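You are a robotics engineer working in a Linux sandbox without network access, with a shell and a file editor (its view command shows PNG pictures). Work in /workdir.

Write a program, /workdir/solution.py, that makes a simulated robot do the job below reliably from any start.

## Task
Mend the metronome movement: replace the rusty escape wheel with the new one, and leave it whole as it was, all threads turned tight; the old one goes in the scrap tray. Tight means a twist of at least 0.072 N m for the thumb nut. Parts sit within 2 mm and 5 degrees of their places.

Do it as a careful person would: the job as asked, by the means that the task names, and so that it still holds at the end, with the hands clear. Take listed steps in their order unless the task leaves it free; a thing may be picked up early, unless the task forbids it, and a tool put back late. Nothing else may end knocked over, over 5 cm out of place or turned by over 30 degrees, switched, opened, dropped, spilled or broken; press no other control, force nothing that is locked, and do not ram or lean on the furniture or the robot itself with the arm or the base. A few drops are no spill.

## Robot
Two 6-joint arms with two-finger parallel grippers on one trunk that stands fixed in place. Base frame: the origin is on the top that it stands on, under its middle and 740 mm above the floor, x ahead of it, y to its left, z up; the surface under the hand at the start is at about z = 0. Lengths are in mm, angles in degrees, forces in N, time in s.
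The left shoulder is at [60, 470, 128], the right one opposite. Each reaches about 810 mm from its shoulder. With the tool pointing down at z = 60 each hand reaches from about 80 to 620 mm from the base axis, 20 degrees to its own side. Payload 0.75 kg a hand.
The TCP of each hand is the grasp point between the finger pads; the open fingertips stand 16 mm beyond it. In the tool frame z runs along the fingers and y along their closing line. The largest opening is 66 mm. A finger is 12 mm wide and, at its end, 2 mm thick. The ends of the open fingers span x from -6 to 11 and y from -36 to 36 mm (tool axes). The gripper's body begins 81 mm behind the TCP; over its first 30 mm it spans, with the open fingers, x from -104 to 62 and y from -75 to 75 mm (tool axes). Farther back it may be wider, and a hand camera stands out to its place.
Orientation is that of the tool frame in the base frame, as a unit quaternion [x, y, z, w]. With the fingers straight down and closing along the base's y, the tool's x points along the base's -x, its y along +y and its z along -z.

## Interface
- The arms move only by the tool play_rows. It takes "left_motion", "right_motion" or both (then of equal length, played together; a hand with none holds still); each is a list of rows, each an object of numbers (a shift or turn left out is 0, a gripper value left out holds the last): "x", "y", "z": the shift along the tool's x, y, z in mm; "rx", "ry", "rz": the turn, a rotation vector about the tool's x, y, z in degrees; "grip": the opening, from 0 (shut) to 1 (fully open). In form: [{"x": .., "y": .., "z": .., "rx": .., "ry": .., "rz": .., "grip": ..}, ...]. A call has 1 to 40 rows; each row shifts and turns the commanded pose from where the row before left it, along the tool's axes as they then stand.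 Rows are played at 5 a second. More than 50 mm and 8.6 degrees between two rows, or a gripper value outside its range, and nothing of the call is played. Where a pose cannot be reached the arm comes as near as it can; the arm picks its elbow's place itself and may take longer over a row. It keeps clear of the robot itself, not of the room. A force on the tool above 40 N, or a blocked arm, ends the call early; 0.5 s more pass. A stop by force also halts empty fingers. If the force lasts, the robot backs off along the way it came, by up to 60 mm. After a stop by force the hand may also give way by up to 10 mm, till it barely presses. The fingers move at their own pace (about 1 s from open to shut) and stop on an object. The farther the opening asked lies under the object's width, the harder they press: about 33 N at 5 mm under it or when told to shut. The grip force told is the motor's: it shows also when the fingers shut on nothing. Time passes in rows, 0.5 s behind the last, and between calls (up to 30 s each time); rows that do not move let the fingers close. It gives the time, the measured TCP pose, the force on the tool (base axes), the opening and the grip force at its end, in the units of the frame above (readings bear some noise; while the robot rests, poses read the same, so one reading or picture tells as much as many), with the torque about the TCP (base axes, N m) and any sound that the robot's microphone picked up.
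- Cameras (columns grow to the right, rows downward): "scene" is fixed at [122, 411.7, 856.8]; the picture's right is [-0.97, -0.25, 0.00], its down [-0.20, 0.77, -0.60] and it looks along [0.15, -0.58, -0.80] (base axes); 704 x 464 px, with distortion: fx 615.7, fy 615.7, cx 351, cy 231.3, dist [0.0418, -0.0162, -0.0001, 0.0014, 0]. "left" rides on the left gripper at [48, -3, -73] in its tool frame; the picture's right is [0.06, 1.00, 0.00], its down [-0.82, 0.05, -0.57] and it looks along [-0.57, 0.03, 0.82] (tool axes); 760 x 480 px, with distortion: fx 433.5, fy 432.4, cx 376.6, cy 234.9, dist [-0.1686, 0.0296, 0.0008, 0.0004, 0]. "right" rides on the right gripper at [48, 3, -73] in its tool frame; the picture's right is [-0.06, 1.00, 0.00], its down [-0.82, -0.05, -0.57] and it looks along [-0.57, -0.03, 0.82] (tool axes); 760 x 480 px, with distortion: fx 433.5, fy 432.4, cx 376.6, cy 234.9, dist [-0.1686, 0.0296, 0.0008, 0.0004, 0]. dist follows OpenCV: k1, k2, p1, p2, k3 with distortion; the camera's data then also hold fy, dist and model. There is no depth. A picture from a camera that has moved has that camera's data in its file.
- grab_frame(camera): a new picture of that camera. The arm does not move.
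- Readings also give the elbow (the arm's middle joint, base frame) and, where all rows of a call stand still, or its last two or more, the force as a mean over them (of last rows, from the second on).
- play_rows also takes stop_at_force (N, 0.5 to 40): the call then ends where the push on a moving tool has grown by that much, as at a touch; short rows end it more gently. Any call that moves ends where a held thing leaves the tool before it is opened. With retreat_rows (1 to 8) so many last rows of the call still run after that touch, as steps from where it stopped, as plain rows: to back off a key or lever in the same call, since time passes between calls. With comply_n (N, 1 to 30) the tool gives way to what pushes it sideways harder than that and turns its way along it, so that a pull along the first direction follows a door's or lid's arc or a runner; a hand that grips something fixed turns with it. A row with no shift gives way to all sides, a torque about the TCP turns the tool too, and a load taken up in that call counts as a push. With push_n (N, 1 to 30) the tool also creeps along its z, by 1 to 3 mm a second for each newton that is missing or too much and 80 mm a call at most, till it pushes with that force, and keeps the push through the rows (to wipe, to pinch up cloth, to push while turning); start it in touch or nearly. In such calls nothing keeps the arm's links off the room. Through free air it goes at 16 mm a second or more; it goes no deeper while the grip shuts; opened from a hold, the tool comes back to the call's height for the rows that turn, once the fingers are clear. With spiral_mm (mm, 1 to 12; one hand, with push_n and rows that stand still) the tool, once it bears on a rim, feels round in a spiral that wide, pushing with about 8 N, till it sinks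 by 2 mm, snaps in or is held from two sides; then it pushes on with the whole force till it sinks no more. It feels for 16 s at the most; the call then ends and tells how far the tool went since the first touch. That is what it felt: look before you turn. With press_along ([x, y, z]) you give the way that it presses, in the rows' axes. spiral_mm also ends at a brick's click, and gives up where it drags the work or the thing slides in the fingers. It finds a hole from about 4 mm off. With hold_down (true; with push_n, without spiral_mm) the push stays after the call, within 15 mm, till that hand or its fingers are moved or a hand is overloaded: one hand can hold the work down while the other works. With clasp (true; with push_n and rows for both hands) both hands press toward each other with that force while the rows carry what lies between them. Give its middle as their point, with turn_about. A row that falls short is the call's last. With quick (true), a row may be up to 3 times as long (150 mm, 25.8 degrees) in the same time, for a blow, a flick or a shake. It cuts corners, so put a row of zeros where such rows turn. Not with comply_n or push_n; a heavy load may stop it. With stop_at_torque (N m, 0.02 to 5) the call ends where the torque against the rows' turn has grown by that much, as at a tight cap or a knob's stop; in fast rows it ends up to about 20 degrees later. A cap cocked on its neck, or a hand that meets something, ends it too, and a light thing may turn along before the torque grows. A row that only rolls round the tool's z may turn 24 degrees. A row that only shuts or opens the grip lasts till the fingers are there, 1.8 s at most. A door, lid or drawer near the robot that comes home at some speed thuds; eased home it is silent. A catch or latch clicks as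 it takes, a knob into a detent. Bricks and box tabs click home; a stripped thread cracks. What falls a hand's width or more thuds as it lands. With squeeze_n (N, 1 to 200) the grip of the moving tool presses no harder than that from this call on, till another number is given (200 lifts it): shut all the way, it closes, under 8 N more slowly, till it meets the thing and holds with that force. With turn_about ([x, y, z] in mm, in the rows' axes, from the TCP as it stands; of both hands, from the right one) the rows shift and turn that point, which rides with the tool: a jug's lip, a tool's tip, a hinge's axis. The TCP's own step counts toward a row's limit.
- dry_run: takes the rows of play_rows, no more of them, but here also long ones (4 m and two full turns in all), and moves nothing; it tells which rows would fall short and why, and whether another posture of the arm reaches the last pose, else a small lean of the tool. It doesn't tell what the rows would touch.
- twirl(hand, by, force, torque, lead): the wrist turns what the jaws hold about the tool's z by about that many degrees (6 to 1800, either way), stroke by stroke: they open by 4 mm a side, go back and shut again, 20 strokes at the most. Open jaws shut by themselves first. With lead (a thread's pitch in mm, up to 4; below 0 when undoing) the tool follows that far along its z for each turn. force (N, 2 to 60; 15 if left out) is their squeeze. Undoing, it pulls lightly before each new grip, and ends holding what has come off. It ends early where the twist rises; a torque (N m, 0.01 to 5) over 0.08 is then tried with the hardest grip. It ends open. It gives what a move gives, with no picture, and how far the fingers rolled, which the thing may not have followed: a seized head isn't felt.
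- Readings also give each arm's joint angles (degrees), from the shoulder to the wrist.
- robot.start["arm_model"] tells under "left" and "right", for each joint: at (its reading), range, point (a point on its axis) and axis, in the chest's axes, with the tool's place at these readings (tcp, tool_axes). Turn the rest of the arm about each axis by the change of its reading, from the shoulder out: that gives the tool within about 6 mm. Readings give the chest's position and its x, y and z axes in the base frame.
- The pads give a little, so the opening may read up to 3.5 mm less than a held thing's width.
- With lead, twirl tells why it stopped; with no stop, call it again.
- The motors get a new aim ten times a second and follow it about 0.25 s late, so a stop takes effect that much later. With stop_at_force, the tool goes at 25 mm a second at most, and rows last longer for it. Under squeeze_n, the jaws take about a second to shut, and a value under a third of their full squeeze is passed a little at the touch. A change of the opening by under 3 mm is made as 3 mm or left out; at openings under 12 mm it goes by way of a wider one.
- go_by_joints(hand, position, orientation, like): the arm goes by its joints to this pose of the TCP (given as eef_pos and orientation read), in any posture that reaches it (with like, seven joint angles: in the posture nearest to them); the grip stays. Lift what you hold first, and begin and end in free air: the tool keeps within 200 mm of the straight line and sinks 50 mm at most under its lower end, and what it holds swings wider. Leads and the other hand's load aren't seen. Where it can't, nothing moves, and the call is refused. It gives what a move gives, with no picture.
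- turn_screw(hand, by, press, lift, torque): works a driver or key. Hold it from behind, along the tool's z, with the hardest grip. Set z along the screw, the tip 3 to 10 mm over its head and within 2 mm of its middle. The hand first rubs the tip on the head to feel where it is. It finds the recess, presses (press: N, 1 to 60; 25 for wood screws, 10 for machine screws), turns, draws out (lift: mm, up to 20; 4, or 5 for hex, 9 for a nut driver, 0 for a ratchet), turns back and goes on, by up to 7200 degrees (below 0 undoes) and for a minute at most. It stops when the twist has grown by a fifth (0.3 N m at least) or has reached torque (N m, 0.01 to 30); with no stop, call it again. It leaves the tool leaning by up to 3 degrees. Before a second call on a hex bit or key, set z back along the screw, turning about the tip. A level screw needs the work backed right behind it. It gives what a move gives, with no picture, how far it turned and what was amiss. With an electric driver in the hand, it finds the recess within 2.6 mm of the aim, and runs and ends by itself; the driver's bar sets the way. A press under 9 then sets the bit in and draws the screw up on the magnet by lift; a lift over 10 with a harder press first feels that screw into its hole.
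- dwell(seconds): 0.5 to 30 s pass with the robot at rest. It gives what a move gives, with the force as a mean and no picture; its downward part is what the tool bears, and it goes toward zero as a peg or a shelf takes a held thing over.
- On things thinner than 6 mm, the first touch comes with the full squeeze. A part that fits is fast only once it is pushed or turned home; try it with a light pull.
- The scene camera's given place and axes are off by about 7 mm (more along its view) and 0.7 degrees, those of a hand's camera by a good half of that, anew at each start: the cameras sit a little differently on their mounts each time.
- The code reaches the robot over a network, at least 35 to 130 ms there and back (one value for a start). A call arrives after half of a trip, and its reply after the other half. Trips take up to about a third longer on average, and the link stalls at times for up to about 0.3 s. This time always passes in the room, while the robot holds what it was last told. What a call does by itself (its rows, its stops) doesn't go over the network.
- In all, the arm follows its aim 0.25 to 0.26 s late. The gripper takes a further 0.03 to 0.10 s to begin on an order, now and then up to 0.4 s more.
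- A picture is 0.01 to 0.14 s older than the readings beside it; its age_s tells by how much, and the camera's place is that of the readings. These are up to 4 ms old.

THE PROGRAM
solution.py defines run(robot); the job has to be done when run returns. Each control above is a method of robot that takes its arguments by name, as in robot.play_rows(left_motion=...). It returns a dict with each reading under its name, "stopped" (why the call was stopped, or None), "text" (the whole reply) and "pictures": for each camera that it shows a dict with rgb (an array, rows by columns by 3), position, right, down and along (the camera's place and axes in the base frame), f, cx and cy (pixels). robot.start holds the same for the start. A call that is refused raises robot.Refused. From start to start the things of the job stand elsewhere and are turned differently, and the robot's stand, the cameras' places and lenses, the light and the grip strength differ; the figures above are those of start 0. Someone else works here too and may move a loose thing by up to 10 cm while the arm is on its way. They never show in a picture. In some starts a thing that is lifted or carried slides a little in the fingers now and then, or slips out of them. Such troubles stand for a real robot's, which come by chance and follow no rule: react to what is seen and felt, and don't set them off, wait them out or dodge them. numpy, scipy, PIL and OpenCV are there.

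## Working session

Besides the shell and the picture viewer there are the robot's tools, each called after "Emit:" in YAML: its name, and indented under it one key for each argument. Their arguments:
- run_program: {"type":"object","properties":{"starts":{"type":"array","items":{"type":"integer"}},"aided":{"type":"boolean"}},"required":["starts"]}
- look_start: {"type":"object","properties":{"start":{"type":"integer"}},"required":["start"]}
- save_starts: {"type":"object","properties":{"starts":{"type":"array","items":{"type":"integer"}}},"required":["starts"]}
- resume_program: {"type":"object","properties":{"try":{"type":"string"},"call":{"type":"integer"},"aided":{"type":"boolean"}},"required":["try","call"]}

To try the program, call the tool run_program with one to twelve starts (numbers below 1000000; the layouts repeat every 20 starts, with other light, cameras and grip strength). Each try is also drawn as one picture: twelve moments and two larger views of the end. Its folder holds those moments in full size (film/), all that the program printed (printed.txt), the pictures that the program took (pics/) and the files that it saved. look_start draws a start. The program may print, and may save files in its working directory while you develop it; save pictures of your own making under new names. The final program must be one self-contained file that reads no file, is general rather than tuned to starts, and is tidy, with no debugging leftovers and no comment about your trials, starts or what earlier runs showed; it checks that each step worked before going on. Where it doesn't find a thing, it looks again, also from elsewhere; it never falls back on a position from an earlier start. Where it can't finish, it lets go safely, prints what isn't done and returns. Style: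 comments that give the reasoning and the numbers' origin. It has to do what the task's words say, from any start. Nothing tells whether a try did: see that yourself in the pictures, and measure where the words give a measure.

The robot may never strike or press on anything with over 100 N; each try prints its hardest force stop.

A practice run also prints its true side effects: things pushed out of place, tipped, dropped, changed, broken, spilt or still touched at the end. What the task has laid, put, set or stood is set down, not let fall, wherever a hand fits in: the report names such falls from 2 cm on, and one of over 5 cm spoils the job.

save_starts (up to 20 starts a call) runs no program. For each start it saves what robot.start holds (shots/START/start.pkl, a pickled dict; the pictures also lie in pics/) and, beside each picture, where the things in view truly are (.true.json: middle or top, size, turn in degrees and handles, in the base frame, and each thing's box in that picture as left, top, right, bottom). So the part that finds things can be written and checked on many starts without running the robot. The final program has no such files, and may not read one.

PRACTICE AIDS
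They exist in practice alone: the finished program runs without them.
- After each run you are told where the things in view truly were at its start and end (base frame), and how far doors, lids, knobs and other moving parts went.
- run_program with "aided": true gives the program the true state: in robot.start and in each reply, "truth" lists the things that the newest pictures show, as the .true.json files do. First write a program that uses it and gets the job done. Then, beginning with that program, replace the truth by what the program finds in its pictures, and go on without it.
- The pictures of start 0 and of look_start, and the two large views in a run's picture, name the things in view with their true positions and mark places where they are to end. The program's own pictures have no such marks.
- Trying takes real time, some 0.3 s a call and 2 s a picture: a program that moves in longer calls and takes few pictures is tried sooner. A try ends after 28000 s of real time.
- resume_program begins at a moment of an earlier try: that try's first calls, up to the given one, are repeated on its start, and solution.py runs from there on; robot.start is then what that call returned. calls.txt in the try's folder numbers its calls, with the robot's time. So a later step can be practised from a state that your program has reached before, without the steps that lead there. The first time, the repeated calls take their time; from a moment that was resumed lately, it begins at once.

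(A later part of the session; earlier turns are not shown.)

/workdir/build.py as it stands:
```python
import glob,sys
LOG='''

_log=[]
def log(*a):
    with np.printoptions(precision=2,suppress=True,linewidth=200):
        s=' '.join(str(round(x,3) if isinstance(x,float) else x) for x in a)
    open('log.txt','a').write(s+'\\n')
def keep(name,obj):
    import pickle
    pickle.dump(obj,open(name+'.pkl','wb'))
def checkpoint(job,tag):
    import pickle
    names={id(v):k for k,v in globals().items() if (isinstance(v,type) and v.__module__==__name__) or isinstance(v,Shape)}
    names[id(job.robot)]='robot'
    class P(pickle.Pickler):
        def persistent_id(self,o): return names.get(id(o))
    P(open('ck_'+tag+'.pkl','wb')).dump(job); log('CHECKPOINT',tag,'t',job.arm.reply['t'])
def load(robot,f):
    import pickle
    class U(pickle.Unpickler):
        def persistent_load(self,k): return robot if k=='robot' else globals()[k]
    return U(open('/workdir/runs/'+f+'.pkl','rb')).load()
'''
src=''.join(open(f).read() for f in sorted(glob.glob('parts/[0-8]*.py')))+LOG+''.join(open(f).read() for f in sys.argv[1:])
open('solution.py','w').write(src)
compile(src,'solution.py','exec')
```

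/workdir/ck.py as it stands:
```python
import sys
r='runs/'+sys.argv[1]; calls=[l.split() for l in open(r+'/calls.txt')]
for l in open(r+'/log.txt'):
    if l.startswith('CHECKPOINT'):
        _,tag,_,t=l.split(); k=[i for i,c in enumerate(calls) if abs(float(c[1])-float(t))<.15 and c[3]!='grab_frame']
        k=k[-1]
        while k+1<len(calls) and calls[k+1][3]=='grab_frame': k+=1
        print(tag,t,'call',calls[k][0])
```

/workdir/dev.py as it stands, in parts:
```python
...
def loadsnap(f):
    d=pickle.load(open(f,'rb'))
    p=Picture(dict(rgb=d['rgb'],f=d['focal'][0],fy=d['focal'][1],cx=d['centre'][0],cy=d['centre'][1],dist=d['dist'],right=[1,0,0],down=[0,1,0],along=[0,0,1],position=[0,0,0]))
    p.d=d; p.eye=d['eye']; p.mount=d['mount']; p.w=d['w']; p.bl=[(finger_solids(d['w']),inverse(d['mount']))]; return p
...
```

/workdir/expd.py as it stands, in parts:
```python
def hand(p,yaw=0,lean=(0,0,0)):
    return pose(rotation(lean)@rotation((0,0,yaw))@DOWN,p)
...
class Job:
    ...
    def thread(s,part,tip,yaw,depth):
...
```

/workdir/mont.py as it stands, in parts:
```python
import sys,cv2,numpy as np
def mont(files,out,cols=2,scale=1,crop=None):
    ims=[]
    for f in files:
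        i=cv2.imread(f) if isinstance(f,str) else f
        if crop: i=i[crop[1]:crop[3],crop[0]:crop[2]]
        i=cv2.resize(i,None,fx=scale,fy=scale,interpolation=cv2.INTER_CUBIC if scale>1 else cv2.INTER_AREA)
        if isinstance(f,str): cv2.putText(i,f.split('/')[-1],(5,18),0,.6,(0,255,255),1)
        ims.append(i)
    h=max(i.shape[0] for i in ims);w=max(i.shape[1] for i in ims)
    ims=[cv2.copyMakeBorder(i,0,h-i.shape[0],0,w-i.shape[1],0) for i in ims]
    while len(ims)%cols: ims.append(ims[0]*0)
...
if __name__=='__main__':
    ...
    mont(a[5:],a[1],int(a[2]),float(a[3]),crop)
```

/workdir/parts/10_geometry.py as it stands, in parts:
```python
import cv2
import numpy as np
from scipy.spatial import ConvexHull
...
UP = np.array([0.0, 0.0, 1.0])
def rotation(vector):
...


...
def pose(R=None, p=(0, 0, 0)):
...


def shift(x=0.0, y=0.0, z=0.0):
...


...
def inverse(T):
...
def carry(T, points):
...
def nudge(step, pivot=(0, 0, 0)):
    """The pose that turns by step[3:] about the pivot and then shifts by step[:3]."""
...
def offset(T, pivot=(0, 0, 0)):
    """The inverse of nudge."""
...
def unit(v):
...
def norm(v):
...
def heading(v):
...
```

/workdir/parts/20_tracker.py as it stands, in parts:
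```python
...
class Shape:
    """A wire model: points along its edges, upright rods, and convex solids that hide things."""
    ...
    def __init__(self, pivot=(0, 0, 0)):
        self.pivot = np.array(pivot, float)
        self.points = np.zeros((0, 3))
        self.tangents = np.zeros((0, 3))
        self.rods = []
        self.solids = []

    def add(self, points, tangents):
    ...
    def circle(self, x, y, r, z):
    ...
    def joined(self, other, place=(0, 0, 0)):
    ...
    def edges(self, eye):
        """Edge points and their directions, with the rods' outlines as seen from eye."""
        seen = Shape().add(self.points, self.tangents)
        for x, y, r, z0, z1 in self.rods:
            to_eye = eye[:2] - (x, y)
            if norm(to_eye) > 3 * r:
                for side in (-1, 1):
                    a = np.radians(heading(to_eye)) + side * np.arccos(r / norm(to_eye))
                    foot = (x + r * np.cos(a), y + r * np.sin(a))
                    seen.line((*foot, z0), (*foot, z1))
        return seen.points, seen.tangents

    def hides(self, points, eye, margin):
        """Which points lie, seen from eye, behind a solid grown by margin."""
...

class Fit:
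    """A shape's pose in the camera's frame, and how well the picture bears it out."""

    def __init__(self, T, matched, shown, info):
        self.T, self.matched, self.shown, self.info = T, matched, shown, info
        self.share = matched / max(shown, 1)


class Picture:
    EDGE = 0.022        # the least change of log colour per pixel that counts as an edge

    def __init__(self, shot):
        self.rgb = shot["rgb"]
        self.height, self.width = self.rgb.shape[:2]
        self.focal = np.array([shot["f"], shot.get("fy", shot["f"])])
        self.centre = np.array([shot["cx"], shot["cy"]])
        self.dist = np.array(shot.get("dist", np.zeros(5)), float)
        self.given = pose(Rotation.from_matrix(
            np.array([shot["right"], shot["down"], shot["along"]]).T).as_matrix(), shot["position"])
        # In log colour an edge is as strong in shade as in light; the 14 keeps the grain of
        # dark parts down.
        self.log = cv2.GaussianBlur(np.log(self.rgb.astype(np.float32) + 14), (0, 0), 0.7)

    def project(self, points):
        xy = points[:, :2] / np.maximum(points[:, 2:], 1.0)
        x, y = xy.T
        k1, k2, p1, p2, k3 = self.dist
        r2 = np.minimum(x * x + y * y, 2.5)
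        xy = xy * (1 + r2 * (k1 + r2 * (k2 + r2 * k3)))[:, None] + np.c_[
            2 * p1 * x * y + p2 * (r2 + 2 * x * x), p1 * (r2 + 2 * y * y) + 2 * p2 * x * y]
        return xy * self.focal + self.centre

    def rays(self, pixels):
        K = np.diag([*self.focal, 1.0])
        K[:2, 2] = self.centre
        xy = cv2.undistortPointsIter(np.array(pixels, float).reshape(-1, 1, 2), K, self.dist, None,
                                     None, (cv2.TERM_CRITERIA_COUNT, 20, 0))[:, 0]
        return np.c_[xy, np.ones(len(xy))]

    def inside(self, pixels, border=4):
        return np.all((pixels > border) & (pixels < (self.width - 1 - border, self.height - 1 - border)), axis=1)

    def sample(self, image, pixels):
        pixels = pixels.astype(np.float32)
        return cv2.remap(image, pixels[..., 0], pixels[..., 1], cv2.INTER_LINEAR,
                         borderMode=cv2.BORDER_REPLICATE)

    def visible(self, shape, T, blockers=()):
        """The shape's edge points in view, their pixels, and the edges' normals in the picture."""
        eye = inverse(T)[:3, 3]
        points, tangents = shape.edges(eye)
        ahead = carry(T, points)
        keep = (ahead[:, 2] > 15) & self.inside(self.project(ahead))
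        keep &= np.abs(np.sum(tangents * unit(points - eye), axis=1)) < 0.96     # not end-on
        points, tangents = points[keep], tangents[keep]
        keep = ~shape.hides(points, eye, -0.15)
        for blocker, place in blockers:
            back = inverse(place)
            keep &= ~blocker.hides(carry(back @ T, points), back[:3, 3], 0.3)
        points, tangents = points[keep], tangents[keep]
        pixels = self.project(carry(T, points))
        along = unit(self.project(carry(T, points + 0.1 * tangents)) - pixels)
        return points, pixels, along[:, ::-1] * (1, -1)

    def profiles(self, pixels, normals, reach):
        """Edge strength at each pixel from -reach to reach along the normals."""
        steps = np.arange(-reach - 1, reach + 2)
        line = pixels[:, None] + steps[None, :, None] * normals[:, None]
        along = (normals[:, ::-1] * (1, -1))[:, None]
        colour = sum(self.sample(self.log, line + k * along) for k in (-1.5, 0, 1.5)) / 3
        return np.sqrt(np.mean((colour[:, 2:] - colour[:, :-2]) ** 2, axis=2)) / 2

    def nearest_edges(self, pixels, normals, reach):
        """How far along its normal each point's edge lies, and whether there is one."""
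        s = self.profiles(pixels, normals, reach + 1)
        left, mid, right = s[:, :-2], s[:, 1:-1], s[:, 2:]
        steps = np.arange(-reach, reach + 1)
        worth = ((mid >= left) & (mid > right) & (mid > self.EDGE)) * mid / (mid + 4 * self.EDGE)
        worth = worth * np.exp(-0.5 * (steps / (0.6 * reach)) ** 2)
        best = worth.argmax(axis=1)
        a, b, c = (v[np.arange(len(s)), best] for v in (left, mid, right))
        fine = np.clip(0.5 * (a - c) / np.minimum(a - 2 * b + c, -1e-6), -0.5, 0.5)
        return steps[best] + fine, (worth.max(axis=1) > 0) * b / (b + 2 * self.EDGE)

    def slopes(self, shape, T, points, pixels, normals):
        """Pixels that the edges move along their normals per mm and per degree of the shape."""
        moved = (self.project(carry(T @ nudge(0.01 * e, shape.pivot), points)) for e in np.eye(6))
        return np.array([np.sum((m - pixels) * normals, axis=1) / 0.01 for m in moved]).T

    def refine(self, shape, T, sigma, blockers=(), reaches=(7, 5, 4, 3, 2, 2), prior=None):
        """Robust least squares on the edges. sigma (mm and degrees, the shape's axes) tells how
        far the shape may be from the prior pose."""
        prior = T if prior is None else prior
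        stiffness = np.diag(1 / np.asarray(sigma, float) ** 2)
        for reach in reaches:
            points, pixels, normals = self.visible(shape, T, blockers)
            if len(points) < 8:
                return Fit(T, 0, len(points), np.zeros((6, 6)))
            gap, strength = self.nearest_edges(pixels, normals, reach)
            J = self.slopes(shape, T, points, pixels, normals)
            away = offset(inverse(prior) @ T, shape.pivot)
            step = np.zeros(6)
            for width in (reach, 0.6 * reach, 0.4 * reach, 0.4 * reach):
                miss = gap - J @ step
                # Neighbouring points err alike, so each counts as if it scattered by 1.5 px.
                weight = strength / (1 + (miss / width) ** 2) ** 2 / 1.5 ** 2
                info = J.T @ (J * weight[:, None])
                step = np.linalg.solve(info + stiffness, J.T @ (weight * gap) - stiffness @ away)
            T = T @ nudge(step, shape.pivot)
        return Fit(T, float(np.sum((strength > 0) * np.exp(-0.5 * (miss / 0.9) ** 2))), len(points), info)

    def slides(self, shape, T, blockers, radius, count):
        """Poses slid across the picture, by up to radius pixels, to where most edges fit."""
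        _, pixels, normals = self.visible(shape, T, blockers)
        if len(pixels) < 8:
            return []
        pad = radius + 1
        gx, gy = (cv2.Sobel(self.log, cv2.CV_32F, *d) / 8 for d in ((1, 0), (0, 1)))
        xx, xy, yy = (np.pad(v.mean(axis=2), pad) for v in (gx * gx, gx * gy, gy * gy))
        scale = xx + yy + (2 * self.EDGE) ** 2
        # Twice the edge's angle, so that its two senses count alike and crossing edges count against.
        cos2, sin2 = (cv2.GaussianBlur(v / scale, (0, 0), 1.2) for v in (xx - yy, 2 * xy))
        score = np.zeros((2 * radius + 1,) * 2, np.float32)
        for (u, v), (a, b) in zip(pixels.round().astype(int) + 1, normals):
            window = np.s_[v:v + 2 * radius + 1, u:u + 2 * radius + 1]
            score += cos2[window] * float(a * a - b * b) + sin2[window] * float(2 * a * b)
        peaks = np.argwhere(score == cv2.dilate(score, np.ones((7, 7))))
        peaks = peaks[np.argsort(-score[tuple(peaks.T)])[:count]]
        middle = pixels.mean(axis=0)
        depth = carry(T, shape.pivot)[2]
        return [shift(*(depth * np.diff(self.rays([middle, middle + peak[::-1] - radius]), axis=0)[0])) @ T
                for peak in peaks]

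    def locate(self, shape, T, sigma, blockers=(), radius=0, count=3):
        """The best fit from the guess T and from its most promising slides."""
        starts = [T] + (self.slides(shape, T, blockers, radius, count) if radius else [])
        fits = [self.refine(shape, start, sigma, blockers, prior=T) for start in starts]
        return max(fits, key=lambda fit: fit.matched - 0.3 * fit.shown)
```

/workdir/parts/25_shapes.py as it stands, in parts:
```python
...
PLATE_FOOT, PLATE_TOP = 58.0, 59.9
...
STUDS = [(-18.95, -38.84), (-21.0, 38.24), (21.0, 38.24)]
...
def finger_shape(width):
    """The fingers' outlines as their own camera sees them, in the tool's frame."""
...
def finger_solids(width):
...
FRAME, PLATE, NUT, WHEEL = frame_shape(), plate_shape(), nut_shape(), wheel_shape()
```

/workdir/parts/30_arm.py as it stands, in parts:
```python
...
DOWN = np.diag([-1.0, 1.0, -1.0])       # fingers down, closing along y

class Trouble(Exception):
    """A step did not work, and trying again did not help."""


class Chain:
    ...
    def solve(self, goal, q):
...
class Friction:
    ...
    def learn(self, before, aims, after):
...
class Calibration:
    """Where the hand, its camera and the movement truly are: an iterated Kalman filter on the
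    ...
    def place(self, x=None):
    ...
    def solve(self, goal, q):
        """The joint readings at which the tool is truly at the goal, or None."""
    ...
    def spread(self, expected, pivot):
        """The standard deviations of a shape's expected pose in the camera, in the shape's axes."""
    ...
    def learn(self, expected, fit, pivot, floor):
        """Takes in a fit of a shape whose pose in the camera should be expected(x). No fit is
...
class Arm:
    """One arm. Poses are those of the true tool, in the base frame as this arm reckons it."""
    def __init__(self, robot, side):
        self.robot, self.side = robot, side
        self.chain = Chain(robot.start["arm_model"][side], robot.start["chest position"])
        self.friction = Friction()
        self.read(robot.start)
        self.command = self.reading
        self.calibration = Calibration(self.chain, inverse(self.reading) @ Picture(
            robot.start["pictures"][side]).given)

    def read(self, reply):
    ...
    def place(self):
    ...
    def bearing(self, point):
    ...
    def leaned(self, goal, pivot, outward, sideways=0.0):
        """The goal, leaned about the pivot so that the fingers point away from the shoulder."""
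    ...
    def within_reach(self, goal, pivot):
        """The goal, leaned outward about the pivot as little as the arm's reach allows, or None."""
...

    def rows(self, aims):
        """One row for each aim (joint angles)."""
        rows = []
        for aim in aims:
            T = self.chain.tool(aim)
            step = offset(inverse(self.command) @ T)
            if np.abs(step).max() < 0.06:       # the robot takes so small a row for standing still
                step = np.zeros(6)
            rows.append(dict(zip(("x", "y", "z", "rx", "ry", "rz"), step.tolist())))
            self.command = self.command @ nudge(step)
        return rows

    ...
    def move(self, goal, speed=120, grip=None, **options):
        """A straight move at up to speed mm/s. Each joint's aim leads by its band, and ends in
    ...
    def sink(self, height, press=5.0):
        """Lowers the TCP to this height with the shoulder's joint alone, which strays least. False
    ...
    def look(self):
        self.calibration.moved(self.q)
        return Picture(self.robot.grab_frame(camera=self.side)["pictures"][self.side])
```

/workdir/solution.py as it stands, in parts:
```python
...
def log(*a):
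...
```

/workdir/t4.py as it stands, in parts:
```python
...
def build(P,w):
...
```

Emit:
resume_program:
  try: "023_start3"
  call: 499
  aided: true

```text
start 3: the program ran to its end; ended at 1043 s after 86 calls; force stops 0; side effects: clock nut is still touched; picture: runs/025_start3/film.png
truly, at the start (base frame, mm): spring barrel middle [300.0, 40.0, 45.0], turned -90.0 degrees; centre wheel middle [294.0, 17.0, 45.0], turned -90.0 degrees; new wheel middle [237.0, -83.0, 25.0], turned -103.0 degrees; front plate middle [300.0, 20.0, 66.0], turned -90.0 degrees; thumb nut middle [279.0, 58.0, 66.0], turned -90.0 degrees; thumb nut middle [321.0, 58.0, 66.0], turned -90.0 degrees; thumb nut middle [281.0, -19.0, 66.0], turned -90.0 degrees; rusty escape wheel middle [304.0, 1.0, 45.0], turned -90.0 degrees; scrap tray top [380.0, -115.0, 17.0], turned -90.0 degrees; metronome case middle [388.0, -242.0, 58.0], turned 0.0 degrees; scrap tray middle [380.0, -115.0, 23.0], turned -90.0 degrees; movement frame middle [300.0, 20.0, 41.0], turned -90.0 degrees; metronome workboard middle [335.0, 20.0, 13.0], turned -90.0 degrees; metronome leaflet middle [611.0, -73.0, 133.0], turned -91.0 degrees
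truly, at the end (base frame, mm): spring barrel middle [300.0, 40.0, 45.0], turned -91.0 degrees; centre wheel middle [294.0, 16.0, 45.0], turned -91.0 degrees; new wheel middle [303.0, 1.0, 45.0], turned -173.0 degrees; front plate middle [300.0, 20.0, 66.0], turned -91.0 degrees; thumb nut middle [230.0, 91.0, 19.0], turned 93.0 degrees; thumb nut middle [373.0, 94.0, 19.0], turned 65.0 degrees; thumb nut middle [280.0, -19.0, 66.0], turned 128.0 degrees; rusty escape wheel middle [239.0, 154.0, 25.0], turned -90.0 degrees; scrap tray top [380.0, -115.0, 17.0], turned -90.0 degrees; movement frame middle [300.0, 20.0, 41.0], turned -91.0 degrees; metronome workboard middle [335.0, 20.0, 13.0], turned -90.0 degrees; scrap tray middle [380.0, -115.0, 23.0], turned -90.0 degrees; metronome case middle [388.0, -242.0, 58.0], turned 0.0 degrees; metronome leaflet middle [611.0, -73.0, 133.0], turned -91.0 degrees; teal t-shirt middle [308.0, -631.0, 32.0], its own corners (two of the hem, then the upper outer ends) [[229.0, -635.0, 1.0], [301.0, -627.0, 1.0], [358.0, -729.0, 1.0], [253.0, -554.0, 1.0]], the middle of its top edge [392.0, -653.0, 5.0], 20% lying open
```

```bash
cd /workdir && ./lg 025 | grep -v "part \["
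```

```text
settle 8 [-0.14 -0.26  1.1  -0.1   0.06  0.14]
at tool [-19.14 -35.62  77.4 ] [0.05 0.1 ] yaw 95.986 w 21.4 gf 0.0 F [3.0, -5.9, 0.6] T [0.23, 0.05, 0.01] cmd-q [ 0.03 -0.19  0.1  -0.    0.    0.  ]
turned tool [-21.99 -40.61  77.39] [-0.57 -1.22] yaw -134.747 w 13.3 gf 14.6 F [1.3, -2.6, 1.2] T [-0.09, 0.02, 0.04] cmd-q [-0.08 -0.09  0.12 -0.03 -0.25 -0.19]
([(-158.0, [280.0, -19.0, 66.0])], [-90.0])
settle 3 [-0.   -0.07 -0.48  0.19  0.42 -0.11]
grip tool [-16.   -38.86  78.47] [ 0.4  -0.17] yaw -6.713 w 13.3 gf 31.0 F [1.5, -2.3, -0.3] T [0.13, -0.05, -0.01] cmd-q [ 0.05  0.25 -0.37 -0.01  0.35 -0.02]
CHECKPOINT near t 959.9
q7 53.474 lag -0.134 T [-0.27, -0.25, 0.02] w 13.3 ([(-164.0, [280.0, -19.0, 66.0])], [-91.0]) []
q7 48.777 lag -0.181 T [-0.28, -0.17, -0.01] w 13.3 ([(-169.0, [280.0, -19.0, 66.0])], [-91.0]) []
q7 44.007 lag -0.107 T [-0.08, -0.19, -0.02] w 13.3 ([(-175.0, [280.0, -19.0, 66.0])], [-91.0]) []
q7 39.402 lag -0.273 T [0.25, 0.15, 0.04] w 13.3 ([(-180.0, [280.0, -19.0, 66.0])], [-91.0]) []
q7 34.783 lag -0.258 T [-0.08, -0.2, 0.01] w 13.3 ([(176.0, [280.0, -19.0, 66.0])], [-91.0]) []
q7 30.084 lag -0.179 T [-0.15, -0.21, 0.04] w 13.3 ([(171.0, [280.0, -19.0, 66.0])], [-91.0]) []
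q7 25.394 lag -0.186 T [-0.05, -0.13, 0.04] w 13.3 ([(166.0, [280.0, -19.0, 66.0])], [-91.0]) []
q7 20.792 lag -0.276 T [0.42, 0.03, 0.1] w 13.3 ([(162.0, [280.0, -19.0, 66.0])], [-91.0]) []
q7 16.494 lag -0.579 T [-0.2, -0.21, 0.01] w 13.3 ([(157.0, [280.0, -19.0, 66.0])], [-91.0]) []
q7 12.174 lag -0.558 T [-0.19, -0.28, 0.08] w 13.3 ([(153.0, [280.0, -19.0, 66.0])], [-91.0]) []
q7 7.788 lag -0.491 T [-0.14, -0.06, 0.13] w 13.3 ([(149.0, [280.0, -19.0, 66.0])], [-91.0]) []
q7 3.605 lag -0.694 T [0.39, 0.14, 0.15] w 13.3 ([(145.0, [280.0, -19.0, 66.0])], [-91.0]) []
q7 -0.607 lag -0.665 T [-0.14, -0.16, 0.18] w 13.3 ([(142.0, [280.0, -19.0, 66.0])], [-91.0]) []
q7 -4.536 lag -0.949 T [0.32, 0.0, 0.19] w 13.3 ([(139.0, [280.0, -19.0, 66.0])], [-91.0]) []
q7 -8.417 lag -0.996 T [-0.17, -0.28, 0.18] w 13.3 ([(137.0, [280.0, -19.0, 66.0])], [-91.0]) []
q7 -12.09 lag -1.204 T [-0.32, -0.07, 0.2] w 13.7 ([(136.0, [280.0, -19.0, 66.0])], [-91.0]) []
q7 -15.997 lag -0.97 T [-0.31, -0.11, 0.18] w 13.7 ([(135.0, [280.0, -19.0, 66.0])], [-91.0]) []
q7 -19.706 lag -1.168 T [-0.08, 0.09, 0.15] w 13.7 ([(134.0, [280.0, -19.0, 66.0])], [-91.0]) []
q7 -23.705 lag -0.878 T [0.2, -0.07, 0.16] w 13.7 ([(134.0, [280.0, -19.0, 66.0])], [-91.0]) []
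q7 -27.911 lag -0.672 T [-0.31, -0.04, 0.12] w 13.7 ([(133.0, [280.0, -19.0, 66.0])], [-91.0]) []
q7 -32.296 lag -0.492 T [-0.15, 0.07, 0.1] w 13.7 ([(133.0, [280.0, -19.0, 66.0])], [-91.0]) []
q7 -36.985 lag -0.188 T [-0.28, 0.03, 0.02] w 13.7 ([(133.0, [280.0, -19.0, 66.0])], [-91.0]) []
q7 -41.604 lag -0.258 T [-0.25, 0.03, -0.01] w 13.3 ([(133.0, [280.0, -19.0, 66.0])], [-91.0]) []
q7 -46.49 lag 0.008 T [-0.12, 0.11, 0.03] w 13.3 ([(133.0, [280.0, -19.0, 66.0])], [-91.0]) []
q7 -50.215 lag -1.152 T [0.03, 0.15, 0.18] w 12.9 ([(133.0, [280.0, -19.0, 66.0])], [-91.0]) []
q7 -53.693 lag -1.399 T [0.22, 0.24, 0.22] w 13.3 ([(132.0, [280.0, -19.0, 66.0])], [-91.0]) []
q7 -57.48 lag -1.091 T [0.13, 0.17, 0.25] w 13.3 ([(131.0, [280.0, -19.0, 66.0])], [-91.0]) []
q7 -61.205 lag -1.152 T [-0.12, 0.09, 0.21] w 13.7 ([(130.0, [280.0, -19.0, 66.0])], [-91.0]) []
q7 -64.803 lag -1.279 T [-0.13, 0.15, 0.22] w 13.7 ([(129.0, [280.0, -19.0, 66.0])], [-91.0]) []
q7 -68.605 lag -1.076 T [0.08, 0.18, 0.17] w 13.7 ([(128.0, [280.0, -19.0, 66.0])], [-91.0]) []
q7 -72.593 lag -0.89 T [-0.29, 0.1, 0.09] w 14.0 ([(128.0, [280.0, -19.0, 66.0])], [-91.0]) []
q7 -76.909 lag -0.561 T [-0.15, 0.07, 0.16] w 13.7 ([(128.0, [280.0, -19.0, 66.0])], [-91.0]) []
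q7 -81.188 lag -0.598 T [-0.26, 0.02, 0.07] w 13.7 ([(128.0, [280.0, -19.0, 66.0])], [-91.0]) []
q7 -85.713 lag -0.352 T [-0.06, 0.08, 0.07] w 13.7 ([(128.0, [280.0, -19.0, 66.0])], [-91.0]) []
```

```bash
cd /workdir
python - <<'E'
from mont import mont
mont([f'shots/{i}/pics/000_scene.png' for i in range(20)],'/tmp/a.png',4,.55)
E
```

```text
(no output)
```

View /tmp/a.png

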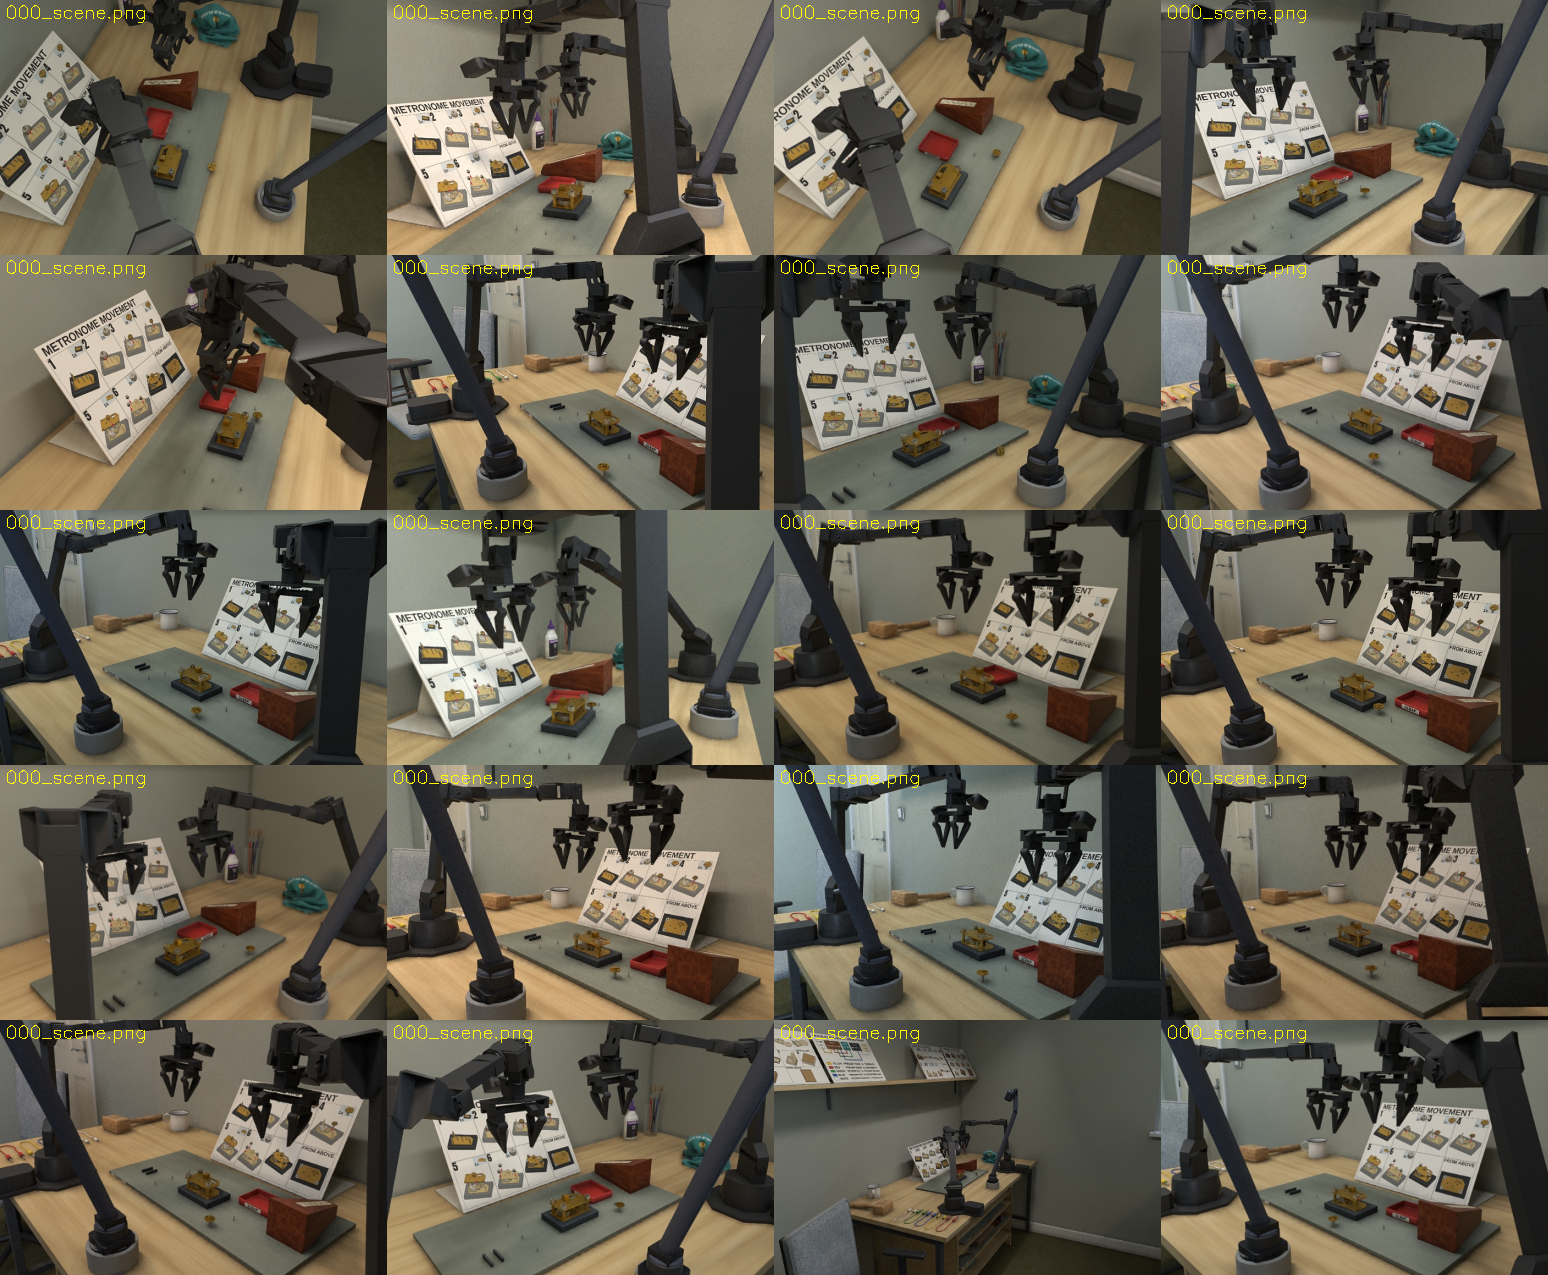

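```bash
cd /workdir && cat > v.py <<'E'
from dev import *
L=lambda r,n:loadsnap(glob.glob('runs/%s*/s%03d_*.pkl'%(r,n))[0])
def rect(p,T,z,s=25,h=15):
    g=np.arange(-h,h,1/s); X,Y=np.meshgrid(g,-g); px=p.project(carry(T,np.c_[X.ravel(),Y.ravel(),z+0*X.ravel()])).reshape(*X.shape,2).astype('f4')
    im=cv2.remap(p.rgb[...,::-1],px[...,0],px[...,1],cv2.INTER_CUBIC); im=np.clip(im*(200/np.percentile(im,98)),0,255).astype('u1')
    for r in (4.4,9,11.5,12.5): cv2.circle(im,(h*s,h*s),int(r*s),(255,255,0),1,cv2.LINE_AA)
    return im
ims=[]
for r,n in (('022',21),('022',24),('020',10)):
    p=L(r,n); ims.append(rect(p,inverse(p.mount)@p.d['hold'],20.8,17))
mont(ims,'/tmp/a.png',3,1)
E
python v.py
```

```text
(no output)
```

View /tmp/a.png

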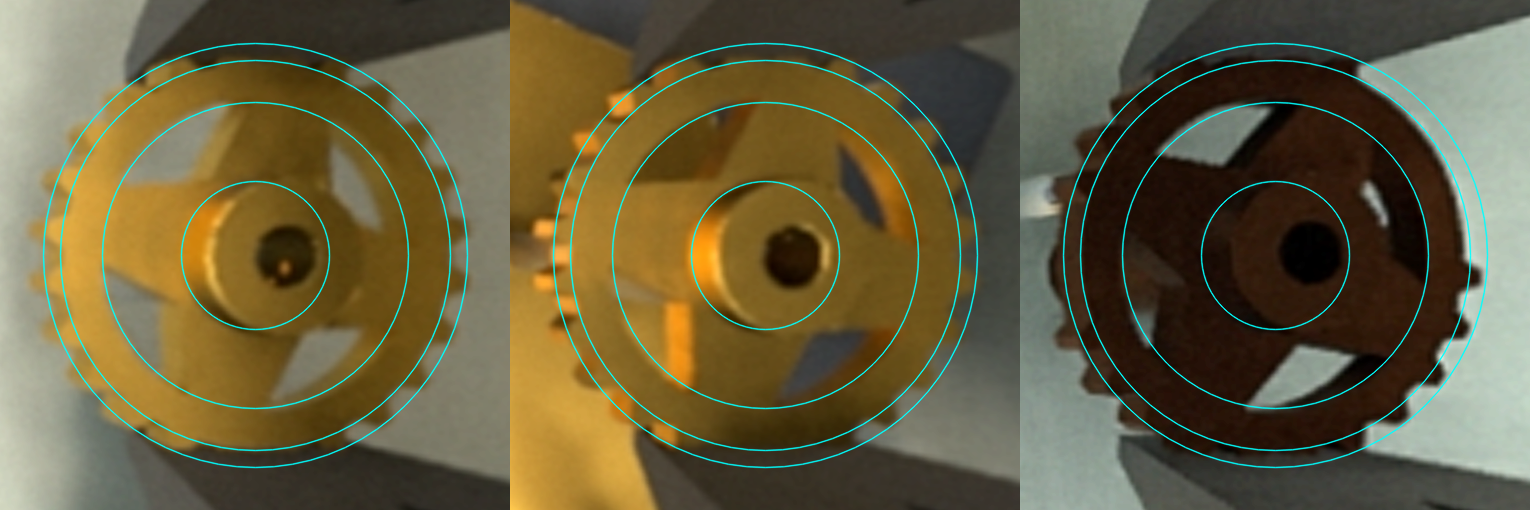

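```bash
cd /workdir && mkdir -p old && cp -r parts expd.py dev.py calib.py old/ && python - <<'E'
s=open('parts/20_tracker.py').read()
a=s.index("class Fit:")
s=s[:a]+'''class Picture:
    """A picture, its camera's pose (eye), and the shapes and poses of what may block the view."""

    EDGE = 0.022        # the least change of log colour per pixel that counts as an edge

    def __init__(self, shot, eye, blockers=()):
        self.rgb, self.eye, self.blockers = shot["rgb"], eye, list(blockers)
        self.height, self.width = self.rgb.shape[:2]
        self.focal = np.array([shot["f"], shot.get("fy", shot["f"])])
        self.centre = np.array([shot["cx"], shot["cy"]])
        self.dist = np.array(shot.get("dist", np.zeros(5)), float)
        # In log colour an edge is as strong in shade as in light; the 14 keeps the grain of
        # dark parts down.
        self.log = cv2.GaussianBlur(np.log(self.rgb.astype(np.float32) + 14), (0, 0), 0.7)

    @cached_property
    def tensor(self):
        """The products xx, xy and yy of the picture's gradients."""
        gx, gy = (cv2.Sobel(self.log, cv2.CV_32F, *d) / 8 for d in ((1, 0), (0, 1)))
        return [v.mean(axis=2) for v in (gx * gx, gx * gy, gy * gy)]

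    @cached_property
    def directions(self):
        """Cosine and sine of twice the edges' angle, so that an edge's two senses count alike."""
        xx, xy, yy = self.tensor
        return [cv2.GaussianBlur(v / (xx + yy + (2 * self.EDGE) ** 2), (0, 0), 1.2) for v in (xx - yy, 2 * xy)]

    def project(self, points):
        """Pixels of points. Those behind the camera, or beyond the lens model, fall outside."""
        ahead = (points - self.eye[:3, 3]) @ self.eye[:3, :3]
        xy = ahead[:, :2] / np.maximum(ahead[:, 2:], 1e-3)
        x, y = xy.T
        k1, k2, p1, p2, k3 = self.dist
        r2 = np.minimum(x * x + y * y, 2.5)
        x, y = np.clip(x, -2, 2), np.clip(y, -2, 2)
        xy = xy * (1 + r2 * (k1 + r2 * (k2 + r2 * k3)))[:, None] + np.c_[
            2 * p1 * x * y + p2 * (r2 + 2 * x * x), p1 * (r2 + 2 * y * y) + 2 * p2 * x * y]
        return np.clip(xy * self.focal + self.centre, -9999, 9999)

    def ground(self, pixels, height):
        """The points at this height that the pixels show."""
        K = np.diag([*self.focal, 1.0])
        K[:2, 2] = self.centre
        xy = cv2.undistortPointsIter(np.array(pixels, float).reshape(-1, 1, 2), K, self.dist, None,
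                                     None, (cv2.TERM_CRITERIA_COUNT, 20, 0))[:, 0]
        rays = np.c_[xy, np.ones(len(xy))] @ self.eye[:3, :3].T
        return self.eye[:3, 3] + rays * (height - self.eye[2, 3]) / np.minimum(rays[:, 2:], -0.05)

    def shows(self, points):
        pixels = self.project(points)
        shown = np.all((pixels > 4) & (pixels < (self.width - 5, self.height - 5)), axis=1)
        for shape, T in self.blockers:
            back = inverse(T)
            shown[shown] = ~shape.hides(carry(back, points[shown]), carry(back, self.eye[:3, 3]), 0.3)
        return shown

    @staticmethod
    def sample(image, pixels):
        pixels = pixels.astype(np.float32)
        return cv2.remap(image, pixels[..., 0], pixels[..., 1], cv2.INTER_LINEAR,
                         borderMode=cv2.BORDER_REPLICATE)

    def visible(self, shape, T):
        """The shape's edge points in view, their pixels, and the edges' normals in the picture."""
        eye = carry(inverse(T), self.eye[:3, 3])
        points, tangents = shape.edges(eye)
        keep = self.shows(carry(T, points))
        keep &= np.abs(np.sum(tangents * unit(points - eye), axis=1)) < 0.96     # not end-on
        keep[keep] = ~shape.hides(points[keep], eye, -0.15)
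        points, tangents = points[keep], tangents[keep]
        pixels = self.project(carry(T, points))
        along = unit(self.project(carry(T, points + 0.1 * tangents)) - pixels)
        return points, pixels, along[:, ::-1] * (1, -1)

    def nearest_edges(self, pixels, normals, reach):
        """How far along its normal each point's edge lies, and how strong it is (0 to 1)."""
        line = pixels[:, None] + np.arange(-reach - 2, reach + 3)[None, :, None] * normals[:, None]
        along = (normals[:, ::-1] * (1, -1))[:, None]
        colour = sum(self.sample(self.log, line + k * along) for k in (-1.5, 0, 1.5)) / 3
        s = np.sqrt(np.mean((colour[:, 2:] - colour[:, :-2]) ** 2, axis=2)) / 2
        left, mid, right = s[:, :-2], s[:, 1:-1], s[:, 2:]
        steps = np.arange(-reach, reach + 1)
        worth = ((mid >= left) & (mid > right) & (mid > self.EDGE)) * mid / (mid + 4 * self.EDGE)
        worth = worth * np.exp(-0.5 * (steps / (0.6 * reach)) ** 2)
        best = worth.argmax(axis=1)
        a, b, c = (v[np.arange(len(s)), best] for v in (left, mid, right))
        fine = np.clip(0.5 * (a - c) / np.minimum(a - 2 * b + c, -1e-6), -0.5, 0.5)
        return steps[best] + fine, (worth.max(axis=1) > 0) * b / (b + 2 * self.EDGE)

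    def measure(self, shape, T, reach):
        """A row for each edge point in view: the pixels to its edge, that edge's strength, and the
        pixels by which the point moves for each mm and degree of the shape."""
        points, pixels, normals = self.visible(shape, T)
        if len(points) == 0:
            return np.zeros((0, 8))
        moved = (self.project(carry(T @ step, points)) for step in shape.steps)
        slopes = [np.sum((m - pixels) * normals, axis=1) / 0.01 for m in moved]
        return np.transpose([*self.nearest_edges(pixels, normals, reach), *slopes])

    def slides(self, shape, T, mm, count):
        """Poses slid level, by up to about mm, to where most edges fit."""
        _, pixels, normals = self.visible(shape, T)
        if len(pixels) < 8:
            return []
        pivot = carry(T, shape.pivot)
        radius = int(mm * self.focal[0] / norm(pivot - self.eye[:3, 3])) + 1
        cos2, sin2 = (np.pad(v, radius) for v in self.directions)
        score = np.zeros((2 * radius + 1,) * 2, np.float32)
        for (u, v), (a, b) in zip(pixels.round().astype(int), normals):
            window = np.s_[v:v + 2 * radius + 1, u:u + 2 * radius + 1]
            score += cos2[window] * float(a * a - b * b) + sin2[window] * float(2 * a * b)
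        peaks = np.argwhere(score == cv2.dilate(score, np.ones((7, 7))))
        peaks = peaks[np.argsort(-score[tuple(peaks.T)])[:count], ::-1] - radius
        ends = self.ground(pixels.mean(axis=0) + np.vstack([(0, 0), peaks]), pivot[2])
        return [shift(*(end - ends[0])) @ T for end in ends[1:]]


class Fit:
    """A shape's pose, and how well the pictures bear it out."""

    def __init__(self, T, matched, shown, info):
        self.T, self.matched, self.shown, self.info = T, matched, shown, info
        self.share = matched / max(shown, 1)
        self.score = matched - 0.3 * shown      # by chance, about 0.3 of the points find an edge


def best(fits):
    return max(fits, key=lambda fit: fit.score)


def refine(pictures, shape, T, sigma, reaches=(7, 5, 4, 3, 2, 2), prior=None):
    """Robust least squares on the edges. sigma (mm and degrees, the shape's axes) tells how far
    the shape may be from the prior pose."""
    prior = T if prior is None else prior
    stiffness = np.diag(1 / np.asarray(sigma, float) ** 2)
    for reach in reaches:
        table = np.vstack([picture.measure(shape, T, reach) for picture in pictures])
        if len(table) < 8:
            return Fit(T, 0, len(table), np.zeros((6, 6)))
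        gap, strength, J = table[:, 0], table[:, 1], table[:, 2:]
        away = offset(inverse(prior) @ T, shape.pivot)
        step = np.zeros(6)
        for width in (reach, 0.6 * reach, 0.4 * reach, 0.4 * reach):
            miss = gap - J @ step
            # Neighbouring points err alike, so each counts as if it scattered by 1.5 px.
            weight = strength / (1 + (miss / width) ** 2) ** 2 / 1.5 ** 2
            info = J.T @ (J * weight[:, None])
            step = np.linalg.solve(info + stiffness, J.T @ (weight * gap) - stiffness @ away)
        T = T @ nudge(step, shape.pivot)
    return Fit(T, float(np.sum((strength > 0) * np.exp(-0.5 * (miss / 0.9) ** 2))), len(table), info)


def locate(pictures, shape, T, sigma, mm, count=2):
    """The best fit from the guess T and from its most promising slides by up to mm."""
    starts = [T] + pictures[0].slides(shape, T, mm, count)
    return best(refine(pictures, shape, start, sigma) for start in starts)
'''
s=s.replace("""        self.points = np.zeros((0, 3))
        self.tangents""","""        self.steps = [nudge(0.01 * e, self.pivot) for e in np.eye(6)]
        self.points = np.zeros((0, 3))
        self.tangents""")
s=s.replace('''        seen = Shape().add(self.points, self.tangents)
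        for x, y, r, z0, z1 in self.rods:
            to_eye = eye[:2] - (x, y)
            if norm(to_eye) > 3 * r:
                for side in (-1, 1):
                    a = np.radians(heading(to_eye)) + side * np.arccos(r / norm(to_eye))
                    foot = (x + r * np.cos(a), y + r * np.sin(a))
                    seen.line((*foot, z0), (*foot, z1))
        return seen.points, seen.tangents
''','''        points = [self.points]
        for x, y, r, z0, z1 in self.rods:
            to_eye = eye[:2] - (x, y)
            if norm(to_eye) > 3 * r:
                z = np.linspace(z0, z1, int((z1 - z0) / self.STEP) + 2)[1:-1]
                for side in (-1, 1):
                    a = np.radians(heading(to_eye)) + side * np.arccos(r / norm(to_eye))
                    points.append(np.c_[x + r * np.cos(a) + 0 * z, y + r * np.sin(a) + 0 * z, z])
        points = np.vstack(points)
        return points, np.vstack([self.tangents, np.tile(UP, (len(points) - len(self.points), 1))])
''')
open('parts/20_tracker.py','w').write(s)
s=open('parts/10_geometry.py').read()
s=s.replace("import cv2\n","from functools import cached_property\n\nimport cv2\n",1)
open('parts/10_geometry.py','w').write(s)
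s=open('parts/30_arm.py').read()
s=s.replace('''        self.calibration = Calibration(self.chain, inverse(self.reading) @ Picture(
            robot.start["pictures"][side]).given)
''','''        shot = robot.start["pictures"][side]
        axes = Rotation.from_matrix(np.transpose([shot["right"], shot["down"], shot["along"]]))
        self.calibration = Calibration(self.chain, inverse(self.reading) @ pose(axes.as_matrix(), shot["position"]))
''')
s=s.replace('''        return Picture(self.robot.grab_frame(camera=self.side)["pictures"][self.side])''','''        shot = self.robot.grab_frame(camera=self.side)["pictures"][self.side]
        return Picture(shot, self.eye, [(finger_solids(self.width), self.tool)])''')
s=s.replace('''    def rows(self, aims):''','''    def viewing(self, point, distance, turn=165, lean=35):
        """The pose from which the camera has the point at this distance, 14 degrees above the
        picture's middle, where the fingers do not hide it. With the turn and lean as given the
        camera looks straight down, and the arm reaches far."""
        mount = self.calibration.mount()
        tool = hand((0, 0, 0), self.bearing(point) + turn) @ mount
        goal = pose(tool[:3, :3], point - distance * tool[:3, :3] @ unit((0, -0.25, 1))) @ inverse(mount)
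        return self.within_reach(self.leaned(goal, point, lean), point)

    def rows(self, aims):''')
s=s.replace('''class Trouble(Exception):''','''def hand(point, yaw):
    """The tool pointing down; at yaw 0 its camera is on the near side, and it closes along y."""
    return pose(rotation((0, 0, yaw)) @ DOWN, point)


class Trouble(Exception):''')
open('parts/30_arm.py','w').write(s)
E
cat > dev.py <<'E'
import glob,pickle,sys,time
for f in sorted(glob.glob('/workdir/parts/[0-8]*.py')): exec(compile(open(f).read(),f,'exec'))
from mont import mont
np.set_printoptions(precision=2,suppress=True,linewidth=200)
def log(*a): pass
def overlay(pic,items,box=None,s=2):
    box=box or (0,0,pic.width,pic.height); x0,y0,x1,y1=[int(v) for v in box]; x0=max(x0,0);y0=max(y0,0)
    im=cv2.resize(pic.rgb[y0:y1,x0:x1,::-1],None,fx=s,fy=s,interpolation=cv2.INTER_CUBIC)
    for shape,T in items:
        pts,px,n=pic.visible(shape,T)
        if len(pts)==0: continue
        g,st=pic.nearest_edges(px,n,2)
        for (u,v),a,b in zip(px,g,st):
            cv2.circle(im,(int(((u-x0+.5)*s-.5)*16),int(((v-y0+.5)*s-.5)*16)),14,(0,255,0) if b>0 and abs(a)<1 else (255,0,255),-1,cv2.LINE_AA,4)
    return im
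def around(pic,point,r,s,items=()):
    c=pic.project(np.array([point],float))[0]; c=np.clip(c,r,(pic.width-r,pic.height-r)); return overlay(pic,items,(c[0]-r,c[1]-r,c[0]+r,c[1]+r),s)
def loadsnap(f):
    d=pickle.load(open(f,'rb')); rgb=cv2.imdecode(d['png'],1)
    p=Picture(dict(rgb=rgb,f=d['focal'][0],fy=d['focal'][1],cx=d['centre'][0],cy=d['centre'][1],dist=d['dist']),d['eye'],[(finger_solids(d['w']),d['tool'])])
    p.d=d; p.tool=d['tool']; p.place=d['place']; p.file=f; return p
def snaps(run,pat='*'): return [loadsnap(f) for f in sorted(glob.glob(f'/workdir/runs/{run}*/s[0-9]*_{pat}.pkl'))]
def snap(run,n): return loadsnap(glob.glob('/workdir/runs/%s*/s%03d_*.pkl'%(run,n))[0])
def crop(p,box,s): return overlay(p,[],box,s)
E
python - <<'E'
s=open('/workdir/build.py').read()
s=s.replace("def checkpoint(","""_n=[0]
def snap(job,pic,tag='m'):
    a=job.arm; _n[0]+=1
    keep('s%03d_%s'%(_n[0],tag),dict(png=cv2.imencode('.png',pic.rgb,[cv2.IMWRITE_PNG_COMPRESSION,1])[1],focal=pic.focal,centre=pic.centre,dist=pic.dist,eye=pic.eye,tool=a.tool,place=a.place,w=a.width,q=a.q,side=a.side,hold=getattr(job,'hold',None) if job.held else None,held=job.held.name if job.held else None)); log('snap',_n[0],tag); return pic
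def checkpoint(""")
open('/workdir/build.py','w').write(s)
E
cat > exp1.py <<'E'
class J:
    held=None
def run(robot):
    s=J(); tr={t['name']:t for t in robot.start['truth']}; keep('truth',robot.start['truth'])
    y0=tr['movement frame']['centre'][1]; A={h:Arm(robot,h) for h in ('left','right')}
    S=FRAME.joined(PLATE,(0,0,PLATE_FOOT))
    for c in STUDS: S=S.joined(NUT,(*c,60))
    def sight():
        pic=snap(s,arm.look(),'m'); cal=arm.calibration; ex=lambda x:pic.eye@inverse(cal.eye(arm.q,x))@cal.place(x); T=ex(cal.x)
        sg=np.maximum(cal.spread(ex,S.pivot)*2,[1,1,1,.5,.5,.5])
        if sg[:3].max()>5: f=best(locate([pic],S,T@nudge([0,0,dz,0,0,a],S.pivot),sg,30) for a in (-5,0,5) for dz in (-5,5))
        else: f=locate([pic],S,T,sg,4)
        log('sight',f.share,f.shown,offset(inverse(T)@f.T,S.pivot))
        if f.share>.5: cal.learn(ex,f,S.pivot,[.08,.08,.2,.12,.12,.06])
    main='left' if y0>-10 else 'right'; sg=1 if y0>-10 else -1
    s.arm=A['right' if sg>0 else 'left']; s.arm.move(hand([300,-330*sg,250],0),200)
    s.arm=arm=A[main]; arm.calibration.x[15:17]=300,y0
    for p in ((330,40*sg,13),(230,60*sg,13)):
        arm.move(arm.viewing(np.array(p,float),330),200); snap(s,arm.look(),'first')
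    c=carry(arm.place,(0,0,55))
    for k,(h,turn,o,w) in enumerate(((95,110,0,0),(65,20,0,0),(65,-70,0,0),(70,0,18,-8),(60,50,0,12))):
        c=carry(arm.place,(0,0,55)); arm.move(arm.within_reach(arm.leaned(hand(c+h*UP,arm.bearing(c)+turn),c,o,w),c),200)
        if k==0:
            pic=arm.look(); pic.blockers=[]; cal=arm.calibration; F=finger_shape(arm.width); ex=lambda x:pic.eye@inverse(cal.mount(x))
            f=locate([pic],F,ex(cal.x),[4,4,4,.5,.5,.3],7,3); cal.learn(ex,f,F.pivot,[.05,.05,.2,.2,.2,.2]); log('seat',f.share,cal.x[6:12])
        sight()
    for p in ((0,0),(70,-110),(-70,-110),(70,90),(-70,90)):
        T=arm.viewing(carry(arm.place,(*p,13)),300)
        if T is not None: arm.move(T,200); snap(s,arm.look(),'survey')
    if 'new wheel' in tr:
        w=carry(arm.place,np.array(tr['new wheel']['centre'])-(300,y0,0))
        for turn,lean in ((165,35),(60,0),(-60,0)):
            T=arm.viewing(w,195,turn,lean)
            if T is not None: arm.move(T,200); snap(s,arm.look(),'wheel')
E
python build.py exp1.py; df -h /workdir | tail -1; du -sh runs
```

```text
/dev/vda        252G  2.1G   80G   3% /
649M	runs
```

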